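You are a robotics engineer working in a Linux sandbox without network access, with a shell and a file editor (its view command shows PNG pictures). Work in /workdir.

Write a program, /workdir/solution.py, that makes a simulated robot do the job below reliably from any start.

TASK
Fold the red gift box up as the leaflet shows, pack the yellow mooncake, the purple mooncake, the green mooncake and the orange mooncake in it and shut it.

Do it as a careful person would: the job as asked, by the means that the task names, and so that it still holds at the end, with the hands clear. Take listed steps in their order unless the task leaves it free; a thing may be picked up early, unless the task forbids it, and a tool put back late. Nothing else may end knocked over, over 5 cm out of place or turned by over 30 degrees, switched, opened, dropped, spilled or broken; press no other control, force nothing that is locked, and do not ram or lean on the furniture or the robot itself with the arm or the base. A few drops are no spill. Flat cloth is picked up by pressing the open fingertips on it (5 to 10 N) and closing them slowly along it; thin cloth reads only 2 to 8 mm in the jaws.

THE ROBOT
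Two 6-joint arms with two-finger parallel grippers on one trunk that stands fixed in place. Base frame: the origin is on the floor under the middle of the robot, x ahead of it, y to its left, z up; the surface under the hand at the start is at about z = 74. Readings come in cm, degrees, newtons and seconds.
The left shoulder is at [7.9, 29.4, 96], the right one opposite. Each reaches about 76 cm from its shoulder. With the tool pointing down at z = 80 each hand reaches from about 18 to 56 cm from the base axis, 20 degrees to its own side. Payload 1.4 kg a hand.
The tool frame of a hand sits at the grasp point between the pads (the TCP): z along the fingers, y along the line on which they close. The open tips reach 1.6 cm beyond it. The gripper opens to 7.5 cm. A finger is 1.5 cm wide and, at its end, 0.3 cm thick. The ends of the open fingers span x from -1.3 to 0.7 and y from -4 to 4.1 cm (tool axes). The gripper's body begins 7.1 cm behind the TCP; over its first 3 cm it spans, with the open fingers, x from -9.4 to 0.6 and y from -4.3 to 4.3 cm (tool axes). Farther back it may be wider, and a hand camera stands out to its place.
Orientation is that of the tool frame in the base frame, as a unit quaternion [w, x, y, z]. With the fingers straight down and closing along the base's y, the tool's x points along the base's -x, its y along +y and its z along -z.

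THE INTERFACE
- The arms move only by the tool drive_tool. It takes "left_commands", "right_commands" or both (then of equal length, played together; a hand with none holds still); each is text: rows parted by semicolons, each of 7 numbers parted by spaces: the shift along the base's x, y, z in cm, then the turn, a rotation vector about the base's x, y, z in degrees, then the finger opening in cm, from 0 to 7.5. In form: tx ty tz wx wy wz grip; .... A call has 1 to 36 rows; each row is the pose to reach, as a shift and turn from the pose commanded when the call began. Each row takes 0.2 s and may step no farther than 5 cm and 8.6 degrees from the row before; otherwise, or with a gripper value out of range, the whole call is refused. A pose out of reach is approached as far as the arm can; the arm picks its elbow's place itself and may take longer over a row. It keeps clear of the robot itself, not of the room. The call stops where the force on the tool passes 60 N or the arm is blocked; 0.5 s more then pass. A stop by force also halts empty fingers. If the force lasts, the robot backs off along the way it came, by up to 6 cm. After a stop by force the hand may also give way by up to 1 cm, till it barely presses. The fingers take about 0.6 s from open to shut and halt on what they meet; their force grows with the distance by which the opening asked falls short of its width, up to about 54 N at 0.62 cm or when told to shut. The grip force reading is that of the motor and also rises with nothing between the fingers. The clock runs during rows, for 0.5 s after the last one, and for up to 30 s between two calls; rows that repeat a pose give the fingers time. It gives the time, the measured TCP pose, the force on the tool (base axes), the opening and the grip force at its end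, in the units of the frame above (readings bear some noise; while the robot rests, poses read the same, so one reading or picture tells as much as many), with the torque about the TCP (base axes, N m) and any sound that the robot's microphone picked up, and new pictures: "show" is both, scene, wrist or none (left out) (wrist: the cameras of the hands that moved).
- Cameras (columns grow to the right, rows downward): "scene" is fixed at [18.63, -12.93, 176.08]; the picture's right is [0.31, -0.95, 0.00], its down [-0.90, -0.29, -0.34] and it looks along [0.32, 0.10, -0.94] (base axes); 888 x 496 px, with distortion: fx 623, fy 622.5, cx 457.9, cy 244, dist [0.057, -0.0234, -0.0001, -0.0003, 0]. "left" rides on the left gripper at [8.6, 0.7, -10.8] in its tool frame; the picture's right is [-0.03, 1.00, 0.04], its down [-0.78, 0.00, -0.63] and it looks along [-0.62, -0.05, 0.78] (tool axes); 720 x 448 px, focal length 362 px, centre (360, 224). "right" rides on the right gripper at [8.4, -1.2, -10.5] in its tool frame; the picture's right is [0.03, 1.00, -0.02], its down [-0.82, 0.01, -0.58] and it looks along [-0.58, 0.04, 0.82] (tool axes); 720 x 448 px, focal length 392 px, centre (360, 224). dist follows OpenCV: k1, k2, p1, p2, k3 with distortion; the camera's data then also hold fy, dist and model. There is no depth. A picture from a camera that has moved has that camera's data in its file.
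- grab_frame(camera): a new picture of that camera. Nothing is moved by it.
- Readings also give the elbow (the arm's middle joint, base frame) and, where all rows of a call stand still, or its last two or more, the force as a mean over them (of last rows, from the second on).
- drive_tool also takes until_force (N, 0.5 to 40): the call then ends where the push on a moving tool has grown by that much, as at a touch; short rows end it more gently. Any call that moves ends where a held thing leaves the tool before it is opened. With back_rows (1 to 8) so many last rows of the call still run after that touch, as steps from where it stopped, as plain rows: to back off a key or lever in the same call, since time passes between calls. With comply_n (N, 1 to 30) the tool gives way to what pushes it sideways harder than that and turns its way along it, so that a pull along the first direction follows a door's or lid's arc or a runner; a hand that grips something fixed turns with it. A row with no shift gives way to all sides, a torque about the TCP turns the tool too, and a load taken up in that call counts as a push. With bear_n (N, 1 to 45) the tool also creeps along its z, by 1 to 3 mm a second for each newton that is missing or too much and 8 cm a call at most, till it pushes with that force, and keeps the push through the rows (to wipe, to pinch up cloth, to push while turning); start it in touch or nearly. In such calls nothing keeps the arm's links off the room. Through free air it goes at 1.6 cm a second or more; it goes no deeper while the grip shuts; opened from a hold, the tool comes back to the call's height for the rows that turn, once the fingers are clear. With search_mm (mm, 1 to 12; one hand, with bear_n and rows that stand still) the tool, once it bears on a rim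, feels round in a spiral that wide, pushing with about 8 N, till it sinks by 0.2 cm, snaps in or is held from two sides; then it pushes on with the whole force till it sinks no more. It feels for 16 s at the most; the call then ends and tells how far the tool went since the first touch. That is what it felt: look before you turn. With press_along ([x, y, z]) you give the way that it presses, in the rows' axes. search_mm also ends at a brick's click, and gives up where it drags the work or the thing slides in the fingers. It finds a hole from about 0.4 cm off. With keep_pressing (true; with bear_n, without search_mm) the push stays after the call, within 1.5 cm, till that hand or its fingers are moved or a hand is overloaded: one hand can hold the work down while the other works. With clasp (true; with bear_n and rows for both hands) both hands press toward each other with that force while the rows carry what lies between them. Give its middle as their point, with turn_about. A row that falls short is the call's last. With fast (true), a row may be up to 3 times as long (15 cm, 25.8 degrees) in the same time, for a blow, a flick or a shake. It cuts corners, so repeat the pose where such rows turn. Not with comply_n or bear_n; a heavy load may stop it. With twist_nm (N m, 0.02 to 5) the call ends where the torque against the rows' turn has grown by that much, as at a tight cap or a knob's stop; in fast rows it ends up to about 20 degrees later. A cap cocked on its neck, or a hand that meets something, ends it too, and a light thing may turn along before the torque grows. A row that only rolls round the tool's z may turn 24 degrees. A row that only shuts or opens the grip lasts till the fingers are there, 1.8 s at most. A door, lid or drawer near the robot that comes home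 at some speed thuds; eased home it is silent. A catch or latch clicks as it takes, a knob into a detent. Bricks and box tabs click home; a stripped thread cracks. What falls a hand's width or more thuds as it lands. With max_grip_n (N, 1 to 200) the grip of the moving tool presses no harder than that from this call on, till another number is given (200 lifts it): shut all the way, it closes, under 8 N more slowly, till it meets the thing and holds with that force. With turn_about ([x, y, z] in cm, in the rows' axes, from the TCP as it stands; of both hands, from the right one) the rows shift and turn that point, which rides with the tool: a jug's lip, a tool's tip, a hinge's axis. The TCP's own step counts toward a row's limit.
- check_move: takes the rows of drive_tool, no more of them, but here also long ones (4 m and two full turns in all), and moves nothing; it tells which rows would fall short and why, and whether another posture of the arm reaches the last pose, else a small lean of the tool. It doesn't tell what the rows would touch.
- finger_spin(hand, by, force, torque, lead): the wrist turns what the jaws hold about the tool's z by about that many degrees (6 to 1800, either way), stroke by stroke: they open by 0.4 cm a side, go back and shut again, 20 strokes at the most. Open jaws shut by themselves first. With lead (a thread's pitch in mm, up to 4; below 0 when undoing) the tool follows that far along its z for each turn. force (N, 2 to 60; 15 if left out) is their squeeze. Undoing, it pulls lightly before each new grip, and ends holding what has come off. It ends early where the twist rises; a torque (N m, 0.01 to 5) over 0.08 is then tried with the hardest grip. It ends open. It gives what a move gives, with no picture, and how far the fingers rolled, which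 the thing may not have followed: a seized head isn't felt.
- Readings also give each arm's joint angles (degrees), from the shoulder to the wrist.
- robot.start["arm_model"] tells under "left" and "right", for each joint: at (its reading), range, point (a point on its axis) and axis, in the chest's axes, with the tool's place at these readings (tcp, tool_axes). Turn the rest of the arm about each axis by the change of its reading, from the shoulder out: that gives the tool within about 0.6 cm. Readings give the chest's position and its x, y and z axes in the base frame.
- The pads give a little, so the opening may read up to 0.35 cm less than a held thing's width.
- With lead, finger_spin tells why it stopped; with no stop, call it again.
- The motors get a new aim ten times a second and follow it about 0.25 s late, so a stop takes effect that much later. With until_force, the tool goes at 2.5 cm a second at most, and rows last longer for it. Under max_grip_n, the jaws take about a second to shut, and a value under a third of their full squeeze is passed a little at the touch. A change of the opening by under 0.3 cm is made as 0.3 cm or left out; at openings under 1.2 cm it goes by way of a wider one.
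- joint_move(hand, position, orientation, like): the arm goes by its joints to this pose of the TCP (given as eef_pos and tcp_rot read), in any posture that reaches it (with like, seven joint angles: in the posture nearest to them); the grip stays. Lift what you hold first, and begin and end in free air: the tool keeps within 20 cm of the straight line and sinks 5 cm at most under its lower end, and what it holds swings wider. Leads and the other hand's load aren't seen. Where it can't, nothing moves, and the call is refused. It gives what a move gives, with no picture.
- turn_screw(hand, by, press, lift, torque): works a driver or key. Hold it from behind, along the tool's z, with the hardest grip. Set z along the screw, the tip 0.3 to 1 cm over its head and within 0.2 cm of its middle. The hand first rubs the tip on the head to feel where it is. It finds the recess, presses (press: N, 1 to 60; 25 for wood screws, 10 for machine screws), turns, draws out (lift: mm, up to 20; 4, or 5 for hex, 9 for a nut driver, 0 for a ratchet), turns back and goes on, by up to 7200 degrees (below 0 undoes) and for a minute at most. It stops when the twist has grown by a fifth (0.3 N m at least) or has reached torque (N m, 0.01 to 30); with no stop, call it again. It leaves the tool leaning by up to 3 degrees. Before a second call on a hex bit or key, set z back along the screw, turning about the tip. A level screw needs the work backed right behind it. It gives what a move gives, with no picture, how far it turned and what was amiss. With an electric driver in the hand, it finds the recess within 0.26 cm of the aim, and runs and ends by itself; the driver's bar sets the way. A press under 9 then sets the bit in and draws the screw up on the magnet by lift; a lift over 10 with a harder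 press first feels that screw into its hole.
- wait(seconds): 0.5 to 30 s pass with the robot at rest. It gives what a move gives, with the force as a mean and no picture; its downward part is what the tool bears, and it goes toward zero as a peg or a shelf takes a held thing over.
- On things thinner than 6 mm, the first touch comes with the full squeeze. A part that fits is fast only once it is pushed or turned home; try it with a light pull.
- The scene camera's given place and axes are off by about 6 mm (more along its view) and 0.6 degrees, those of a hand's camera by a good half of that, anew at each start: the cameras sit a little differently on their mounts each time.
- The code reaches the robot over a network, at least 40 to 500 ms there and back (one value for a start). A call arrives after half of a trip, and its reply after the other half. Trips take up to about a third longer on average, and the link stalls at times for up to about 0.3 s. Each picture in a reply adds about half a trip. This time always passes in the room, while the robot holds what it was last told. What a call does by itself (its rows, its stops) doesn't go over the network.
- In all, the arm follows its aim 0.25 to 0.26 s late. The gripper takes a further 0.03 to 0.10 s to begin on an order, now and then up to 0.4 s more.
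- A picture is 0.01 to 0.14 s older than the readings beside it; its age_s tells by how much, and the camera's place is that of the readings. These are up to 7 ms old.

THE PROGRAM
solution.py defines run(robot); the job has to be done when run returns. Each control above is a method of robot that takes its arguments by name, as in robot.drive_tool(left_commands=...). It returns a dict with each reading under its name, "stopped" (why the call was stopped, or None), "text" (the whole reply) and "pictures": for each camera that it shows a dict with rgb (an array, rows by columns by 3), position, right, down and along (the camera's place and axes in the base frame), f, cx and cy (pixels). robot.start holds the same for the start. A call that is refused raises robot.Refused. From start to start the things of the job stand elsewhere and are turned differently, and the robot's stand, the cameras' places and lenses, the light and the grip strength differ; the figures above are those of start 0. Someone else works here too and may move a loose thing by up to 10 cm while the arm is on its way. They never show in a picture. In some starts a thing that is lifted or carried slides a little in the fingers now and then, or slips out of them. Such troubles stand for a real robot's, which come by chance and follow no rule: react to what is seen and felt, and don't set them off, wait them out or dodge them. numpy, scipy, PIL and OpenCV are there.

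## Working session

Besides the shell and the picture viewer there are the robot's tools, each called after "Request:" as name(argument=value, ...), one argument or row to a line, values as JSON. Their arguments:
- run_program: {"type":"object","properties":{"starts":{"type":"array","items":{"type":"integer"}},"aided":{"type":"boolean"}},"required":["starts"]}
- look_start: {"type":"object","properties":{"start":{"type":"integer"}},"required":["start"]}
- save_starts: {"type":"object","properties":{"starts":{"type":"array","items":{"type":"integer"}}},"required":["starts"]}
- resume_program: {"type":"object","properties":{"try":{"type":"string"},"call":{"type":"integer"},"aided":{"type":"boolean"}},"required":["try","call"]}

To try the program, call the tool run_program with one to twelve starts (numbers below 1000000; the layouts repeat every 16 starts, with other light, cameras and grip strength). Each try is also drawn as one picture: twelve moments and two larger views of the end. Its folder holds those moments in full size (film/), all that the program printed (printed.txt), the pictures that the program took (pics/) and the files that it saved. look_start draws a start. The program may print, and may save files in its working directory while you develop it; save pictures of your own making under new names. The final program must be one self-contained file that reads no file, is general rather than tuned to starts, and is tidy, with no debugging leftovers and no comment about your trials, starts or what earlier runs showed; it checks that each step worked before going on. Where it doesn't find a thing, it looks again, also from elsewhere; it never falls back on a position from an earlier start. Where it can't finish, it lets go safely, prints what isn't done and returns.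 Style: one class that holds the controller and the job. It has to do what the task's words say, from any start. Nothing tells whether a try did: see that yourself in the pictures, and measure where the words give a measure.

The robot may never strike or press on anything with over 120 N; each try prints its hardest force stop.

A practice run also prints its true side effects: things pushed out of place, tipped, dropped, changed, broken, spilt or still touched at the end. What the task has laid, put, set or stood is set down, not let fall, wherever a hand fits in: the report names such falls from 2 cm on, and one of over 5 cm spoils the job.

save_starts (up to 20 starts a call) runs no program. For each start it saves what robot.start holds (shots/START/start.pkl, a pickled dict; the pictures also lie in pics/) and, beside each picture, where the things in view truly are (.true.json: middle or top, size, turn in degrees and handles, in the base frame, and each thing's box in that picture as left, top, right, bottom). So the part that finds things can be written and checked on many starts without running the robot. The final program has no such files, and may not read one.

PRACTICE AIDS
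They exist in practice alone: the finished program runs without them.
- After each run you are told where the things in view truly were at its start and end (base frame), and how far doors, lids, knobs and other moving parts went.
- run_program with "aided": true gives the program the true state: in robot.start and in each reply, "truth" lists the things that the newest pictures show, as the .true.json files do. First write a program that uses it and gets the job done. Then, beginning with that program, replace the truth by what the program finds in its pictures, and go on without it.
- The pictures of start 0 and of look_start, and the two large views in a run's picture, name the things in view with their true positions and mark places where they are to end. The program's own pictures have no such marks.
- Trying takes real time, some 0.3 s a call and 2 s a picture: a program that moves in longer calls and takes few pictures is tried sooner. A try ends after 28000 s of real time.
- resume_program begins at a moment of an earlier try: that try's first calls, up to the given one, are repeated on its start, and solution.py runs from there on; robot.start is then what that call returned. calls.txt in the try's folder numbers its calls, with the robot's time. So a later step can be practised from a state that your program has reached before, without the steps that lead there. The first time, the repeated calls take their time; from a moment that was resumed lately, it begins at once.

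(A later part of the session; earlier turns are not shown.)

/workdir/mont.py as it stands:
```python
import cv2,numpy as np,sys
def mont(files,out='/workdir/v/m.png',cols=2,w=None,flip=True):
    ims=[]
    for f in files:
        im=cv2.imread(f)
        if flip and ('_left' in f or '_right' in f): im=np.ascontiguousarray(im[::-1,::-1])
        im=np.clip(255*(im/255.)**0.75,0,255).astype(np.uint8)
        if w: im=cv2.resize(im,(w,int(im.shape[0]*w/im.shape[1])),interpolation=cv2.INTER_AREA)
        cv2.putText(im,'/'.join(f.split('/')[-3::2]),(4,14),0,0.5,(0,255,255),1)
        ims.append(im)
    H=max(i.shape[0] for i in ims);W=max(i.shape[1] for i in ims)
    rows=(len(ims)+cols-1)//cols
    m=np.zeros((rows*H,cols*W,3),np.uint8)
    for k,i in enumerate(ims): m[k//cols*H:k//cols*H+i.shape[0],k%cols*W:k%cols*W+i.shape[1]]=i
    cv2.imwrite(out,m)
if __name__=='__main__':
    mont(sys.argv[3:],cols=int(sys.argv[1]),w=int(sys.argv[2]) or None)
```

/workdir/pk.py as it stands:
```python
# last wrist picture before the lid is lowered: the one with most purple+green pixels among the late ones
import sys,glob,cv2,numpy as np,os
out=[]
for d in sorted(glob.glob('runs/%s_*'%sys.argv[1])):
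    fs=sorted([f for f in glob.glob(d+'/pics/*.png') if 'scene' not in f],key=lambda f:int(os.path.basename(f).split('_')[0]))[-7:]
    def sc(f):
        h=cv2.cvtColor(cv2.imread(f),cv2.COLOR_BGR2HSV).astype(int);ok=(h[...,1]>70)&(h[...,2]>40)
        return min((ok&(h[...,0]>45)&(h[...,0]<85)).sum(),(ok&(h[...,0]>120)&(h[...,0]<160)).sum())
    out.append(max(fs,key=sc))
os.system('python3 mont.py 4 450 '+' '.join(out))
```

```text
truly, at the end (base frame, cm): red gift box middle [44.4, -2.9, 73.8], turned -92.0 degrees; red gift box right wall top middle [44.1, -12.5, 80.2], turned to 73.9 degrees (shut 90.0, open 0.0); leaflet middle [54.3, -49.3, 86.9], turned -128.0 degrees; red gift box right outer wall middle [44.1, -12.8, 77.0], turned to 89.8 degrees (shut 90.0, open 0.0); red gift box right inner wall middle [44.1, -12.1, 77.2], turned to 105.2 degrees (shut 90.0, open 0.0); red gift box right lid wing middle [44.2, -11.3, 77.6], turned to 97.6 degrees (shut 90.0, open 0.0); red gift box left wall top middle [44.8, 6.6, 80.1], turned to 90.9 degrees (shut 90.0, open 0.0); red gift box left outer wall middle [44.8, 6.9, 77.0], turned to 89.6 degrees (shut 90.0, open 0.0); red gift box left inner wall middle [44.7, 6.2, 77.0], turned to 88.4 degrees (shut 90.0, open 0.0); red gift box left lid wing middle [44.8, 5.4, 77.6], turned to 97.6 degrees (shut 90.0, open 0.0); red gift box lid middle [44.5, -3.0, 79.9], turned to 91.5 degrees (shut 90.0, open 0.0); red gift box front wall middle [38.0, -2.7, 76.9], turned to 89.4 degrees (shut 90.0, open 0.0); red gift box tuck flap middle [38.3, -2.7, 76.8], turned to 88.1 degrees (shut 90.0, open 0.0); red gift box back wall middle [50.8, -3.2, 77.0], turned to 90.6 degrees (shut 90.0, open 0.0)
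truly, parts that move: red gift box right lid wing turns from 90 (shut) to 0 (open) degrees: 0 at the start, -1.2 to 166.8 on the way, 97.6 at the end; red gift box left front ear turns from 90 (shut) to 0 (open) degrees: -0 at the start, -3.2 to 155.4 on the way, 89.6 at the end; red gift box left outer wall turns from 90 (shut) to 0 (open) degrees: 0 at the start, -0.1 to 90.5 on the way, 89.6 at the end; red gift box left wall top turns from 90 (shut) to 0 (open) degrees: 0 at the start, -0.2 to 94.9 on the way, 90.9 at the end; red gift box left inner wall turns from 90 (shut) to 0 (open) degrees: 0 at the start, -0.2 to 140 on the way, 88.4 at the end; red gift box lid turns from 90 (shut) to 0 (open) degrees: -0 at the start, -4.6 to 91.5 on the way, 91.5 at the end; red gift box right back ear turns from 90 (shut) to 0 (open) degrees: 0 at the start, 0 to 144.5 on the way, 90 at the end; red gift box tuck flap turns from 90 (shut) to 0 (open) degrees: -0 at the start, -0 to 115.6 on the way, 88.1 at the end

start 345: the program ran to its end; ended at 1689 s after 947 calls; force stops 0; side effects: none; picture: runs/170_start345/film.png
truly, at the start (base frame, cm): red gift box middle [34.4, 10.7, 73.5], turned -80.0 degrees; yellow mooncake middle [30.8, 46.2, 74.5], turned -71.0 degrees; red gift box inside top [34.8, 10.7, 73.6], turned -80.0 degrees; purple mooncake middle [57.3, -25.2, 74.5], turned -88.0 degrees; green mooncake middle [23.2, 39.9, 74.5], turned 102.0 degrees; orange mooncake middle [49.3, -12.5, 74.5], turned -6.0 degrees; red gift box left inner wall middle [30.8, 30.3, 73.5], turned to 0.0 degrees (shut 90.0, open 0.0); red gift box left wall top middle [31.4, 26.9, 73.5], turned to 0.0 degrees (shut 90.0, open 0.0);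 red gift box left outer wall middle [32.0, 23.5, 73.5], turned to 0.0 degrees (shut 90.0, open 0.0); red gift box left front ear middle [22.9, 21.1, 73.5], turned to -0.0 degrees (shut 90.0, open 0.0); red gift box left back ear middle [41.4, 24.5, 73.5], turned to 0.0 degrees (shut 90.0, open 0.0); red gift box left lid wing middle [51.2, 25.0, 73.5], turned to 0.0 degrees (shut 90.0, open 0.0); red gift box front wall middle [25.0, 8.9, 73.5], turned to 0.0 degrees (shut 90.0, open 0.0); red gift box back wall middle [43.8, 12.4, 73.5], turned to -0.0 degrees (shut 90.0, open 0.0); red gift box lid middle [53.0, 14.1, 73.5], turned to -0.0 degrees (shut 90.0, open 0.0); red gift box right outer wall middle [36.7, -2.1, 73.5], turned to 0.0 degrees (shut 90.0, open 0.0)
truly, at the end (base frame, cm): red gift box left wall top middle [44.8, 9.3, 79.8], turned to 90.0 degrees (shut 90.0, open 0.0); red gift box right wall top middle [45.4, -9.8, 79.7], turned to 93.7 degrees (shut 90.0, open 0.0); red gift box left outer wall middle [44.8, 9.6, 76.6], turned to 89.6 degrees (shut 90.0, open 0.0); red gift box right outer wall middle [45.4, -10.1, 76.6], turned to 89.6 degrees (shut 90.0, open 0.0); red gift box left inner wall middle [44.8, 8.9, 76.7], turned to 89.3 degrees (shut 90.0, open 0.0); red gift box left lid wing middle [44.9, 8.2, 77.2], turned to 94.7 degrees (shut 90.0, open 0.0); red gift box right inner wall middle [45.3, -9.4, 76.6], turned to 85.6 degrees (shut 90.0, open 0.0); red gift box right lid wing middle [45.4, -8.6, 77.2], turned to 97.7 degrees (shut 90.0, open 0.0); red gift box front wall middle [38.7, -0.4, 76.6], turned to 89.4 degrees (shut 90.0, open 0.0); red gift box lid middle [45.2, -0.3, 79.5], turned to 91.5 degrees (shut 90.0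, open 0.0); red gift box tuck flap middle [39.0, -0.4, 76.5], turned to 88.1 degrees (shut 90.0, open 0.0); red gift box back wall middle [51.5, -0.1, 76.6], turned to 90.6 degrees (shut 90.0, open 0.0)
truly, parts that move: red gift box left inner wall turns from 90 (shut) to 0 (open) degrees: 0 at the start, 0 to 130.1 on the way, 89.3 at the end; red gift box left wall top turns from 90 (shut) to 0 (open) degrees: 0 at the start, 0 to 94.9 on the way, 90 at the end; red gift box left outer wall turns from 90 (shut) to 0 (open) degrees: 0 at the start, -0.1 to 91.3 on the way, 89.6 at the end; red gift box left front ear turns from 90 (shut) to 0 (open) degrees: -0 at the start, -1.1 to 148.3 on the way, 89.6 at the end; red gift box left back ear turns from 90 (shut) to 0 (open) degrees: 0 at the start, 0 to 151.8 on the way, 89.6 at the end; red gift box left lid wing turns from 90 (shut) to 0 (open) degrees: 0 at the start, 0 to 163.6 on the way, 94.7 at the end; red gift box front wall turns from 90 (shut) to 0 (open) degrees: 0 at the start, -1.1 to 135.1 on the way, 89.4 at the end; red gift box back wall turns from 90 (shut) to 0 (open) degrees: -0 at the start, -0 to 107.5 on the way, 90.6 at the end

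start 346: the program ran to its end; ended at 1858 s after 941 calls; force stops 0; side effects: none; picture: runs/170_start346/film.png
truly, at the start (base frame, cm): red gift box middle [39.6, -2.0, 74.6], turned -65.0 degrees; yellow mooncake middle [38.3, -30.8, 75.6], turned -17.0 degrees; red gift box inside top [40.0, -1.8, 74.7], turned -65.0 degrees; purple mooncake middle [59.1, -28.3, 75.6], turned -82.0 degrees; green mooncake middle [42.0, 27.1, 75.6], turned 94.0 degrees; orange mooncake middle [51.6, 26.7, 75.6], turned -147.0 degrees; red gift box left wall top middle [32.6, 13.0, 74.6], turned to 0.0 degrees (shut 90.0, open 0.0); red gift box left outer wall middle [34.1, 9.8, 74.6], turned to 0.0 degrees (shut 90.0, open 0.0); red gift box left inner wall middle [31.2, 16.1, 74.6], turned to 0.0 degrees (shut 90.0, open 0.0); red gift box front wall middle [31.0, -6.0, 74.6], turned to 0.0 degrees (shut 90.0, open 0.0); red gift box right front ear middle [36.3, -17.2, 74.6], turned to -0.0 degrees (shut 90.0, open 0.0); red gift box left front ear middle [25.9, 5.2, 74.6], turned to -0.0 degrees (shut 90.0, open 0.0); red gift box left back ear middle [42.9, 13.2, 74.6], turned to 0.0 degrees (shut 90.0, open 0.0); red gift box right outer wall middle [45.2, -13.7, 74.6], turned to 0.0 degrees (shut 90.0, open 0.0); red gift box right wall top middle [46.6, -16.9, 74.6], turned to 0.0 degrees (shut 90.0, open 0.0); red gift box back wall middle [48.3, 2.1, 74.6], turned to -0.0 degrees (shut 90.0, open 0.0)
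truly, at the end (base frame, cm): red gift box middle [46.6, -0.5, 74.6], turned -89.0 degrees; red gift box left wall top middle [46.5, 9.0, 80.9], turned to 85.2 degrees (shut 90.0, open 0.0); red gift box right wall top middle [46.8, -10.0, 80.9], turned to 93.6 degrees (shut 90.0, open 0.0); red gift box left outer wall middle [46.5, 9.4, 77.8], turned to 89.6 degrees (shut 90.0, open 0.0); red gift box right outer wall middle [46.8, -10.3, 77.8], turned to 89.6 degrees (shut 90.0, open 0.0); red gift box left inner wall middle [46.5, 8.6, 77.8], turned to 94.1 degrees (shut 90.0, open 0.0); red gift box right inner wall middle [46.8, -9.6, 77.7], turned to 85.7 degrees (shut 90.0, open 0.0); red gift box left lid wing middle [46.5, 7.9, 78.3], turned to 97.8 degrees (shut 90.0, open 0.0); red gift box right lid wing middle [46.8, -8.9, 78.3], turned to 97.0 degrees (shut 90.0, open 0.0); red gift box front wall middle [40.2, -0.6, 77.7], turned to 89.5 degrees (shut 90.0, open 0.0); red gift box tuck flap middle [40.5, -0.6, 77.6], turned to 88.1 degrees (shut 90.0, open 0.0); red gift box lid middle [46.7, -0.5, 80.7], turned to 91.5 degrees (shut 90.0, open 0.0); red gift box back wall middle [53.0, -0.4, 77.8], turned to 90.6 degrees (shut 90.0, open 0.0)
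truly, parts that move: red gift box left wall top turns from 90 (shut) to 0 (open) degrees: 0 at the start, -0.4 to 90.3 on the way, 85.2 at the end; red gift box left outer wall turns from 90 (shut) to 0 (open) degrees: 0 at the start, -0.1 to 91.2 on the way, 89.6 at the end; red gift box left inner wall turns from 90 (shut) to 0 (open) degrees: 0 at the start, -0.1 to 130.6 on the way, 94.1 at the end; red gift box front wall turns from 90 (shut) to 0 (open) degrees: 0 at the start, -0.2 to 136.4 on the way, 89.5 at the end; red gift box right front ear turns from 90 (shut) to 0 (open) degrees: -0 at the start, -2.7 to 152.6 on the way, 89.6 at the end; red gift box left front ear turns from 90 (shut) to 0 (open) degrees: -0 at the start, -2.5 to 149.7 on the way, 89.6 at the end; red gift box left back ear turns from 90 (shut) to 0 (open) degrees: 0 at the start, 0 to 152.9 on the way, 89.8 at the end; red gift box right outer wall turns from 90 (shut) to 0 (open) degrees: 0 at the start, -0.1 to 90.5 on the way, 89.6 at the end

start 347: the program ran to its end; ended at 1719 s after 990 calls; force stops 0; side effects: none; picture: runs/170_start347/film.png
truly, at the start (base frame, cm): red gift box middle [45.4, 11.4, 74.9], turned -70.0 degrees; yellow mooncake middle [41.2, 40.2, 75.9], turned -82.0 degrees; red gift box inside top [45.8, 11.5, 75.0], turned -70.0 degrees; purple mooncake middle [48.7, -27.0, 75.9], turned -24.0 degrees; green mooncake middle [58.0, 44.9, 75.9], turned 175.0 degrees; orange mooncake middle [48.0, -18.7, 75.9], turned -123.0 degrees; red gift box left wall top middle [39.8, 26.8, 74.9], turned to 0.0 degrees (shut 90.0, open 0.0); red gift box left outer wall middle [41.0, 23.6, 74.9], turned to 0.0 degrees (shut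 90.0, open 0.0); red gift box left inner wall middle [38.6, 30.1, 74.9], turned to 0.0 degrees (shut 90.0, open 0.0); red gift box left front ear middle [32.3, 19.7, 74.9], turned to -0.0 degrees (shut 90.0, open 0.0); red gift box left back ear middle [50.0, 26.2, 74.9], turned to 0.0 degrees (shut 90.0, open 0.0); red gift box front wall middle [36.5, 8.1, 74.9], turned to 0.0 degrees (shut 90.0, open 0.0); red gift box back wall middle [54.4, 14.6, 74.9], turned to -0.0 degrees (shut 90.0, open 0.0); red gift box left lid wing middle [59.5, 28.3, 74.9], turned to 0.0 degrees (shut 90.0, open 0.0); red gift box lid middle [63.2, 17.8, 74.9], turned to -0.0 degrees (shut 90.0, open 0.0); red gift box right front ear middle [40.8, -3.5, 74.9], turned to -0.0 degrees (shut 90.0, open 0.0)
truly, at the end (base frame, cm): red gift box right wall top middle [44.9, -9.9, 81.1], turned to 93.6 degrees (shut 90.0, open 0.0); red gift box left wall top middle [44.6, 9.2, 81.2], turned to 89.9 degrees (shut 90.0, open 0.0); red gift box right outer wall middle [44.9, -10.2, 78.0], turned to 89.6 degrees (shut 90.0, open 0.0); red gift box left outer wall middle [44.6, 9.5, 78.0], turned to 89.6 degrees (shut 90.0, open 0.0); red gift box right inner wall middle [44.9, -9.5, 78.0], turned to 85.7 degrees (shut 90.0, open 0.0); red gift box right lid wing middle [44.9, -8.8, 78.6], turned to 95.3 degrees (shut 90.0, open 0.0); red gift box left inner wall middle [44.6, 8.8, 78.1], turned to 89.5 degrees (shut 90.0, open 0.0); red gift box left lid wing middle [44.7, 8.0, 78.6], turned to 98.0 degrees (shut 90.0, open 0.0); red gift box front wall middle [38.3, -0.5, 78.0], turned to 89.4 degrees (shut 90.0, open 0.0); red gift box tuck flap middle [38.6, -0.5, 77.9], turned to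 88.1 degrees (shut 90.0, open 0.0); red gift box lid middle [44.8, -0.4, 80.9], turned to 91.5 degrees (shut 90.0, open 0.0); red gift box back wall middle [51.1, -0.3, 78.0], turned to 90.6 degrees (shut 90.0, open 0.0)
truly, parts that move: red gift box left wall top turns from 90 (shut) to 0 (open) degrees: 0 at the start, 0 to 93.5 on the way, 89.9 at the end; red gift box left outer wall turns from 90 (shut) to 0 (open) degrees: 0 at the start, -0.1 to 92.1 on the way, 89.6 at the end; red gift box left inner wall turns from 90 (shut) to 0 (open) degrees: 0 at the start, 0 to 130.4 on the way, 89.5 at the end; red gift box left front ear turns from 90 (shut) to 0 (open) degrees: -0 at the start, -1.6 to 150.2 on the way, 89.6 at the end; red gift box left back ear turns from 90 (shut) to 0 (open) degrees: 0 at the start, 0 to 146.8 on the way, 89.6 at the end; red gift box front wall turns from 90 (shut) to 0 (open) degrees: 0 at the start, -1.6 to 135.7 on the way, 89.4 at the end; red gift box back wall turns from 90 (shut) to 0 (open) degrees: -0 at the start, -0 to 112.3 on the way, 90.6 at the end; red gift box left lid wing turns from 90 (shut) to 0 (open) degrees: 0 at the start, -0.3 to 164.1 on the way, 98 at the end
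```

```bash
cd /workdir; cmp solution.py solution_170.py && echo same; python3 pk.py 170 2>&1 | tail -3; ls runs/170_start339/pics | head -60; cat runs/170_start339/printed.txt | cut -c1-200 | head
```

```text
same
000_left.json
000_left.png
000_right.json
000_right.png
000_scene.json
000_scene.png
004_left.json
004_left.png
006_left.json
006_left.png
008_left.json
008_left.png
011_left.json
011_left.png
014_left.json
014_left.png
017_right.json
017_right.png
020_right.json
020_right.png
022_right.json
022_right.png
025_right.json
025_right.png
027_right.json
027_right.png
029_scene.json
029_scene.png
030_scene.json
030_scene.png
032_right.json
032_right.png
033_scene.json
033_scene.png
035_left.json
035_left.png
036_scene.json
036_scene.png
038_right.json
038_right.png
039_scene.json
039_scene.png
041_left.json
041_left.png
042_scene.json
042_scene.png
044_right.json
044_right.png
045_scene.json
045_scene.png
047_left.json
047_left.png
048_scene.json
048_scene.png
050_right.json
050_right.png
051_scene.json
051_scene.png
053_left.json
053_left.png
Stopped, as the green mooncake is not to be found. Not done: find the mooncakes and make room; stand the front and back walls up; turn the ears in; roll the side walls over; pack the mooncakes; fold t
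```

```bash
cd /workdir; cat src/e_cake.py | cut -c1-200 | head -330
```

```text
    # ------------------------------------------------------------------------ the mooncakes

    def on_table(self, points):
        """Points in the frame of the leaflet, which stands square at the back of the table."""
        return (points - self.leaflet[:3]) @ turn(Z * self.leaflet[3])

    @staticmethod
    def nearer_hand(place):
        return 'left' if place[1] > 0 else 'right'

    def may_be(self, name, square):
        """Whether a square has the hue of this cake and is not known to be another one."""
        lowest, highest = CAKE_HUES[name]
        return lowest < square.hue < highest and self.apart(square.place, self.cakes_but(name)) > 4

    @staticmethod
    def apart(place, others):
        return min((np.linalg.norm(place[:2] - other[:2]) for other in others), default=np.inf)

    def sight(self, name, view, least):
        """The places on the table that look like this cake in a view."""
        for square in self.squares(view, np.array([40, 0, self.state[2]]), 75, .35, [self.cake_size - .1], range(0, 90, 15)):
            back, side, _ = self.on_table(square.place[:3])
            if (self.table_front - 10 < back < 25 * (abs(side) > LEAFLET_HALF + 5) and abs(side) < TABLE_HALF
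                    and square.score > least and self.may_be(name, square)):
                yield square.place

    def measure(self, view, place, name, leniency):
        """Fits a square block to the edges near a place; gives nothing unless it is this cake."""
        pose, chance = self.camera_pose(self.state, view), np.random.default_rng(0)
        image = np.log(view.picture['rgb'].astype(np.float32) + 15)
        unit = np.array([(x, y, z) for z in (1, 0) for x, y in ((.5, -.5), (.5, .5), (-.5, .5), (-.5, -.5))])
        starts, ends = np.r_[0:8, 0:4], np.array([1, 2, 3, 0, 5, 6, 7, 4, 4, 5, 6, 7])

        def corners(blocks):
            x, y, heading, size, height = blocks.T[..., None]
            u, v = size * unit[:, 0], size * unit[:, 1]
            return np.stack([x + u * cos(heading) - v * sin(heading), y + u * sin(heading) + v * cos(heading),
                             place[2] + height * unit[:, 2]], -1)

        def rate(blocks, reach):
            points = corners(blocks)
            facing = ((points[:, :4] - points[:, [3, 0, 1, 2]]) * (pose[0] - points[:, :4])).sum(2) > 0
            pixels = project(view.picture, pose, points)
            along = pixels[:, ends] - pixels[:, starts]
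            length = np.linalg.norm(along, axis=2) + 1e-6
            normal = (along[..., ::-1] * (reach, -reach) / length[..., None])[:, :, None]
            line = pixels[:, starts, None] + along[:, :, None] * np.linspace(.08, .92, 8)[:, None]
            smooth = cv2.GaussianBlur(image, (0, 0), reach / 2)
            one, other, free = (sample(plane, spots.reshape(len(blocks), -1, 2)).reshape(len(blocks), 12, 8, -1)
                                for plane, spots in ((smooth, line + normal), (smooth, line - normal), (view.free, line)))
            step = ((one - other) * (free > 0)).mean(2)
            step = np.linalg.norm(2 * step - 1.3 * step.mean(2, keepdims=True), axis=2)
            weight = np.c_[facing | True, facing, (facing != np.roll(facing, 1, 1)) / 2]
            return (weight * step / (step + .25)).sum(1) / weight.sum(1)

        blocks = np.c_[place[:2] + chance.uniform(-2.5, 2.5, (9000, 2)), chance.uniform(0, 90, 9000),
                       np.tile((self.cake_size, CAKE_HEIGHT), (9000, 1))]
        for reach in (5, 4, 3, 2.5, 2, 1.6, 1.4, 1.2):
            scores = rate(blocks, reach)
            best = blocks[np.argsort(-scores)[:int(3 * reach ** 2)]]
            blocks = best[chance.integers(len(best), size=1500)] + chance.normal(size=(1500, 5)) * (1, 1, 15, .8, .4) * reach / 30
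            blocks[:, 3:] = np.clip(blocks[:, 3:], (4.9, 2.1), (6.2, 2.8))
        x, y, heading, size, _ = best[0]
        place = np.array([x, y, place[2], place[3] + wrap(heading - place[3], 90)])
        hue, saturation = self.top_tint(view, place)
        square = Square(scores.max(), place, size, hue)
        if square.score > .52 - leniency and saturation > .1 and self.may_be(name, square):
            return square

    def top_tint(self, view, place, front=-2):
        """The colour that shows where the top of a cake would be."""
        spots = np.array([(x, y, CAKE_HEIGHT) for x in np.linspace(front, 2, 9) for y in np.linspace(-2, 2, 9)])
        pixels = project(view.picture, self.camera_pose(self.state, view), spots[None] @ turn(Z * place[3]).T + place[:3])
        return self.tint(view.camera, sample(view.picture['rgb'], pixels))

    def look_at(self, place, aheads=(20, 35, 5, 50, -10, -20), yaws=(0, -40, 40, -80, 80)):
        """A view of a place on the table from above, past the robot's trunk."""
        hand = self.nearer_hand(place)
        frame = np.r_[place[:3], bearing(*(place[:3] - shoulder(hand))[:2])]
        ways = [self.gazing(tool(yaw, ahead), 0 * Z, distance) for distance in (28, 36) for ahead in aheads for yaw in yaws]
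        rays = np.array([self.frame(hand, frame)[1] @ (way.at + way.axes @ EYE) for way in ways])
        gaps = place[0] + rays[:, 0] / rays[:, 2] * (TRUNK[1, 2] - place[2]) - TRUNK[1, 0]
        ways = [way for way, gap in zip(ways, gaps) if gap >= min(3, np.median(gaps))]
        self.travel(hand, self.roomiest(hand, ways, place=frame), frame)
        self.idle.add(hand)
        return self.view(hand)

    def hints(self, name, last, least):
        """Where a cake may be: where it lay last, else where a camera shows it, else where a search finds it."""
        search = [self.leaflet[:3] + turn(Z * self.leaflet[3]) @ (back, k * side, 0)
                  for back, side in ((-33, 34), (-14, 28), (-20, 42), (-33, 10)) for k in (1, -1)]
        yield from last
        yield from self.sight(name, self.view('scene'), least)
        for spot in last + search:
            yield from islice(self.sight(name, self.look_at(spot), least), 2)
            yield from self.sight(name, self.view('scene'), least)

    def locate(self, name):
        """Finds a cake and measures it from close by; a second search goes after fainter signs."""
        last = [self.cakes.pop(name)] if name in self.cakes else []
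        for least, leniency in ((.42, 0), (.28, .05)):
            ruled_out = []
            for hint in self.hints(name, last, least):
                if self.apart(hint, ruled_out) < 2.5:
                    continue
                ruled_out.append(hint)
                cake = (self.measure(self.look_at(hint), hint, name, leniency)
                        or self.measure(self.look_at(hint, yaws=(60, -60, 20)), hint, name, leniency))
                if cake:
                    self.sizes_seen.append(cake.size)
                    self.cakes[name], self.cake_size = cake.place, np.percentile(self.sizes_seen, 25)
                    return cake.place
        raise Unfinished(f'the {name} mooncake is not to be found')

    def grasp(self, hand, name, place, aheads):
        """The best waypoint with the jaws astride a cake, in the cake's frame, and the room that it leaves."""
        things = self.things(name)
        ways = [Way(turn(Z * yaw) @ (min(.3, (25 - ahead) / 30), 0, .7), tool(yaw, ahead), 7.5)
                for ahead in aheads for yaw in (0, 90, -90, 180)]
        return max(((way, round(self.room(hand, way, things, 3.5, place), 1)) for way in ways), key=lambda pair: pair[1])

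    def strain(self, hand, name, place, aheads):
        """How hard it is for a hand to take a cake at a place."""
        return 20 * max(0, .3 - self.grasp(hand, name, place, aheads)[1]) + 3 * (hand != self.nearer_hand(place))

    def close_in(self, hand, way, name, height, leniency):
        """Brings the jaws over a cake and finds it from there; its size in the picture tells how far off it is."""
        place = self.cakes[name]
        for _ in range(3):
            self.travel(hand, way._replace(at=way.at + height * (Z - way.axes[:, 2])), place)
            self.settle(hand)
            self.idle.add(hand)
            view = self.view(hand)
            cake = self.measure(view, place, name, leniency)
            if not cake or abs(cake.place[3] - place[3]) > 10:
                return None
            eye = self.camera_pose(self.state, view)[0]
            aimed, place = place, np.r_[eye + (cake.place[:3] - eye) * self.cake_size / cake.size, cake.place[3]]
            if np.linalg.norm(place[:2] - aimed[:2]) < 1.5:
                return place

    def pick(self, hand, name, aheads):
        """Takes a cake gently and lifts it; tells the hand's pose in the frame of the cake."""
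        # In the hand's shadow a cake may hardly stand out from the table.
        for height, leniency in ((3, 0), (4.5, .06), (6, .1), (2.5, .14), (4, .2)):
            way, room = self.grasp(hand, name, self.locate(name), aheads)
            if room < NO_ROOM:
                break
            place = self.close_in(hand, way, name, height, leniency)
            if place is None:
                continue
            self.move(hand, way._replace(at=way.at + 2.6 * Z), place=place, speed=1)
            self.settle(hand)
            self.move(hand, way, place=place, speed=.7)
            caught = self.nip(hand)
            if not caught:
                self.move(hand, Way(grip=7.5))
            held = Way(*self.tip(hand, place=place))
            self.move(hand, Way(way.at + 4 * Z), place=place, speed=.7)
            if caught and self.holds_cake(hand):
                quarter = turn(-Z * 90 * round(bearing(*held.axes[:2, 1]) / 90 - 1))
                del self.cakes[name]
                self.idle.discard(hand)
                self.carried[hand] = name, held, place
                return Way(quarter @ held.at, quarter @ held.axes)
            self.move(hand, Way(grip=7.5))
        raise Unfinished(f'the {name} mooncake cannot be picked up')

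    def tap(self, hand, opening):
        """Sets the jaws by way of wider openings, as they leave small changes out."""
        self.play(hand, [(self.aim[hand], opening + more, self.push[hand]) for more in (.7, .7, .25, .25, 0, 0)], max_grip_n=200)

    def nip(self, hand):
        """Closes on a cake notch by notch until it resists.

        Jaws that are kept from their opening eat into soft food, so each notch is asked for by an opening above it."""
        self.move(hand, Way(grip=self.cake_size + .6), Way(), max_grip_n=CAKE_GRIP)
        for rise in (.2, .25, .3, None):     # fingertips that rub on the table keep the jaws open
            if self.width(hand) < self.cake_size + .75:
                break
            if not rise:
                return False
            self.move(hand, Way(self.tip(hand, self.aim[hand])[0] + rise * Z), *[Way()] * 4)
        self.tap(hand, self.cake_size + .45)
        for opening in self.width(hand) - NOTCH * np.arange(.3, 9):
            self.tap(hand, opening)
            if self.reading[hand + '_gripper_force'] > CAKE_GRIP:
                break
        return self.holds_cake(hand)

    def holds_cake(self, hand):
        """Where the jaws feel nothing, they make sure by shutting gently."""
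        if self.reading[hand + '_gripper_force'] < CAKE_GRIP / 3:
            self.squeeze(hand, CAKE_GRIP)
            self.dwell(2)
        return self.width(hand) > self.cake_size / 2

    def put(self, hand, held, place, route=((0, 4), (0, .5))):
        """Sets the cake down by way of points before and above its place; tells whether it was held to the end."""
        name = self.carried[hand][0]
        first, *ways = (held._replace(at=held.at + (x, 0, z)) for x, z in route)
        self.travel(hand, first, place)
        self.settle(hand)
        kept = self.holds_cake(hand)
        if kept:
            for way in ways:
                self.move(hand, way, place=place, speed=.6)
                self.settle(hand)
            self.move(hand, Way(ways[-1].at - (.15, 0, route[-1][1] + .25)), Way(), place=place, speed=.3)
            self.move(hand, Way(grip=self.width(hand) + .9), Way(), Way(), place=place)
            self.move(hand, Way(first.at + Z), place=place, speed=1)
        del self.carried[hand]
        self.move(hand, Way(grip=7.5))
        self.cakes[name] = place
        self.idle.add(hand)
        return kept

    def shove(self, hand, name):
        """Pushes a cake that lies too far out for the jaws sideways, with the arm outstretched, toward the other hand."""
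        def swung(angle):
            spin = -SIDE[hand] * angle
            return np.r_[frame[:3] + turn(Z * spin) @ out, place[3] + spin]

        place = self.cakes[name]
        out = (place[:3] - shoulder(hand)) * (1, 1, 0)
        frame = np.r_[place[:3] - out, bearing(*out[:2])]
        swing = max(range(8, 25, 2), key=lambda angle: min(-.5, self.grasp(OTHER[hand], name, swung(angle), ANY_SLOPE)[1]))
        ways = [Way(turn(-Z * angle) @ (min(np.linalg.norm(out), FAR + 6), 0, 1.3), tool(-angle, 64) @ turn(-Z * 90), 0)
                for angle in range(-4, swing, 2)]
        if min(self.room(hand, way, self.things(name), 3.5, frame) for way in ways) < NO_ROOM:
            raise Unfinished(f'the {name} mooncake is out of reach')
        self.travel(hand, ways[0]._replace(at=ways[0].at + 4 * Z), frame)
        self.settle(hand)
        self.move(hand, *ways, ways[-2], Way(ways[-2].at + 4 * Z), place=frame, speed=.5)
        self.cakes[name] = swung(swing)
        self.idle.add(hand)

    def bother(self, name, place, boxes):
        """How much a cake at this place is in the way, and how hard it is to take up for packing."""
        return 4 * self.intrusion(place, boxes) + max(self.strain(self.nearer_hand(place), name, place, [ahead]) for ahead in SLOPES)

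    @staticmethod
    def intrusion(place, boxes):
        """How far a place lies within the room that the hands need around the box at any of its places."""
        x, y, _ = np.array([(place[:3] - box[:3]) @ turn(Z * box[3]) for box in boxes]).T
        return np.min([np.interp(x, (16, 24), (36, 29)) - np.abs(y), x + 21, 36 - x], 0).max(initial=0)

    def free_spots(self, hand, name, boxes):
        """Places on a hand's side of the table at which a cake may wait, each after its cost."""
        spots = []
        for back, side in np.mgrid[self.table_front + 6:5:2, -54:55:2].reshape(2, -1).T:
            at = self.leaflet[:3] + turn(Z * self.leaflet[3]) @ (back, side, 0)
            out = (at - shoulder(hand))[:2]
            gap = self.apart(at, self.cakes_but(name))
            cost = (8 * max(0, 11 - gap) + (np.linalg.norm(out) - 42) ** 2 / 50 + max(0, abs(side) - 48)
                    + 10 * max(0, self.table_front + 4 + abs(side) / 10 - back))
            if hand == self.nearer_hand(at):
                spots.append((cost, np.r_[at, bearing(*out)]))
        spots.sort(key=lambda spot: spot[0] + 4 * self.intrusion(spot[1], boxes))
        return [(cost + self.bother(name, spot, boxes), spot) for cost, spot in spots[:30]]

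    def set_aside(self, name, boxes):
        """Moves a cake to where it is out of the way and easy to take up again, as long as that gains anything."""
        for _ in range(4):
            start = self.cakes[name] if name in self.cakes else self.locate(name)
            bother = self.bother(name, start, boxes)
            spots = {hand: self.free_spots(hand, name, boxes) if bother > 6 else [] for hand in SIDE}
            choices = [(cost + self.strain(hand, name, start, ANY_SLOPE), hand)
                       for hand in SIDE for cost, _ in sorted(spots[hand], key=lambda spot: spot[0])[:1] if cost + 4 < bother]
            if not choices:
                break
            hand = min(choices)[1]
            if self.apart(start, [shoulder(hand)]) > FAR and self.grasp(hand, name, start, ANY_SLOPE)[1] < NO_ROOM:
                self.shove(hand, name)
            else:
                held, things = self.pick(hand, name, ANY_SLOPE), self.things()
                _, spot = min(spots[hand], key=lambda spot: spot[0] - 20 * min(.5, self.room(hand, held, things, 3.5, spot[1])))
                self.put(hand, held, spot)
            self.locate(name)
        self.cleared.add(name)

    def lies_at(self, name, place):
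        """Looks, from up to three sides, whether the top of this cake, not red card, shows at a place in the box."""
        lowest, highest = CAKE_HUES[name]
        views = (self.look_at(place, (20, 5, 28), [yaw]) for yaw in (0, -40, 30))
        tints = (self.top_tint(view, place, front) for view in views for front in (0, -3))
        return any(lowest < hue < highest and saturation > .2 for hue, saturation in tints)

    def pack(self, name, end, side):
        """Lays a cake into a quarter of the box, as far back as it goes, so that the tuck finds room in front."""
        def strain(hand):
            return self.strain(hand, name, self.cakes[name], [SLOPES[end > 0]])

        if name not in self.cakes or min(map(strain, SIDE)) > 25:
            self.set_aside(name, [self.state[:4]])
        hand = min(SIDE, key=strain)
        held = self.pick(hand, name, [SLOPES[end > 0]])
        size = self.cake_size
        self.expect()
        self.inspect(OTHER[hand], 'front wall')
        x = FLOOR_X - CARD / 2 - size * (1 - end / 2)
        place = np.r_[self.state[:3] + turn(Z * self.state[3]) @ (x, side * (size / 2 + .9), CARD), self.state[3]]
        spare = min(2, 2 * (FLOOR_X - CARD / 2 - size))
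        # The cake is moved back well above the floor, as it would drag the light box along.
        route = [(-1.2, WALL + 1.5), (-1.2, 1.2)] if end > 0 else [(0, WALL + 1.5), (0, 4), (-spare, 3.6), (-spare, .9)]
        if self.put(hand, held, place, route + [(.6, route[-1][1])]) and self.lies_at(name, place):
            self.packed.add(name)

    def level_cakes(self):
        """Draws the fingertips forward just over the cakes, so that one that leans on its neighbour slips down flat."""
        way = Way(np.array([3.8, 0, CARD + CAKE_HEIGHT + 1.3]), tool(0, 46), 7)
        hand = max(SIDE, key=lambda hand: self.room(hand, way._replace(at=way.at + 2 * Z), self.things(), 3.5))
        self.expect(slide=1)
        self.inspect(hand, 'front wall')
        self.travel(hand, way._replace(at=way.at + (-1.5, 0, 4.5)))
        self.settle(hand)
        self.move(hand, Way(way.at + 2 * Z), way, speed=.6)
        self.settle(hand)
        self.move(hand, Way(way.at - 4.8 * X, tool(0, 28)), Way(), speed=.3)
        self.move(hand, Way(way.at + (-4, 0, 5)), speed=1)
        self.idle.add(hand)
        self.levelled = True
```

```bash
cd /workdir; cp v/m.png v/pk170.png; python3 mont.py 4 400 runs/170_start339/pics/0{29,30}_scene.png runs/170_start339/pics/0{35,41,47,53}_left.png $(ls runs/170_start339/pics/*_left.png | tail -6); grep -n "def tint" -A62 src/b_see.py | cut -c1-190; grep -n "CAKE_HUES" src/a_head.py
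```

```text
113:    def tint(self, camera, colours):
114-        """The hue of some pixels, counted from that of the red card, and their saturation."""
115-        colour = np.median(colours.reshape(-1, 3), 0).astype(np.float32)
116-        hue, saturation, _ = cv2.cvtColor(colour[None, None], cv2.COLOR_RGB2HSV)[0, 0]
117-        return (hue - self.red_hue.get(camera, 0)) % 360, saturation
118-
119-    def cakes_but(self, name):
120-        return [place for other, place in self.cakes.items() if other != name]
121-
122-    def cake_spheres(self, but=None):
123-        spots = [(*(cake[:3] + turn(Z * cake[3]) @ (x, y, 1.2)), 1.3) for cake in self.cakes_but(but)
124-                 for x in (-1.9, 0, 1.9) for y in (-1.9, 0, 1.9)]
125-        return np.array(spots).reshape(-1, 4)
126-
127-    def outline(self, view, pose, frames):
128-        """Rim points in view: panel, place, pixel, outward normal, and whether red ends there or just changes its shade."""
129-        turns, shifts = frames
130-        eye = np.einsum('pji,pj->pi', turns, pose[0] - shifts)
131-        panel = RIM[:, 0].astype(int)
132-        facing = np.sign(eye[panel, 2:] - CARD / 2)
133-        points = np.einsum('pij,pj->pi', turns[panel], np.c_[RIM[:, 1:3], (1 + facing) * CARD / 2]) + shifts[panel]
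134-        outward = np.einsum('pij,pj->pi', turns[panel, :, :2], RIM[:, 3:5])
135-        through = -facing * turns[panel, :, 2]
136-        pixel, along, within, behind = project(view.picture, pose, np.array(
137-            [points, points + .1 * np.cross(outward, through), points - outward, points + CARD * through]))
138-        normal = (along - pixel)[:, ::-1] * (1, -1)
139-        normal /= np.linalg.norm(normal, axis=1, keepdims=True) + 1e-9
140-        face = ((pixel - within) * normal).sum(1)
141-        normal *= np.sign(face)[:, None]
142-        cut_shows = (RIM[:, 5] > 0) & (((behind - pixel) * normal).sum(1) > 2.2)
143-        depth = (points - pose[0]) @ pose[1][:, 2]
144-        keep = np.flatnonzero((np.abs(face) > 2) & (depth > 3) & (sample(view.free, pixel[None])[0] > .99))
145-        rays = points[keep] - pose[0]
146-        beside = rays + (normal[keep] @ pose[1][:, :2].T) * (.25 + depth[keep, None] * 2 / view.picture['f'])
147-
148-        def hits(rays):
149-            local = rays @ turns
150-            reach = (CARD / 2 - eye[:, 2:]) / (local[..., 2] + 1e-9)
151-            spots = eye[:, None, :2] + local[..., :2] * reach[..., None]
152-            hit = (BOUNDS[..., :2] @ spots.transpose(0, 2, 1) < BOUNDS[..., 2:] + .05).all(1) & (reach > 0)
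153-            hit &= np.arange(len(NAMES))[:, None] != panel[keep]
154-            return np.where(hit, reach, np.inf)
155-
156-        beyond = hits(beside)
157-        ends = cut_shows[keep] | np.isinf(beyond.min(0))
158-        askew = np.abs((turns[beyond.argmin(0), :, 2] * through[keep]).sum(1)) < .85
159-        shows = (hits(rays).min(0) > 1) & (ends | askew)
160-        keep = keep[shows]
161-        return panel[keep], points[keep], pixel[keep], normal[keep], ends[shows]
162-
163-    @staticmethod
164-    def find_edges(view, pixel, normal, reach):
165-        """How far along each normal the nearest end of red card lies, and whether there is one."""
166-        steps = np.arange(-reach - 3, reach + 4)
167-        lines = pixel[:, None] + normal[:, None] * steps[:, None]
168-        red = sample(view.red, lines)
169-        ends = ((red[:, 3:-3] > 0) & (red[:, 4:-2] <= 0) & (red[:, 1:-5] + red[:, 2:-4] > 1)
170-                & (sample(view.free, lines)[:, 5:-1] > .99))
171-        best = np.where(ends, np.abs(steps[3:-3]), 999).argmin(1)
172-        rows = np.arange(len(best))
173-        inner, outer = red[rows, best + 3], red[rows, best + 4]
174-        return steps[best + 3] + inner / np.maximum(inner - outer, 1e-3), ends[rows, best]
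175-
20:CAKE_HUES = {'purple': (210, 353), 'green': (62, 200), 'yellow': (7, 62), 'orange': (7, 62)}    # the last two go alike
```

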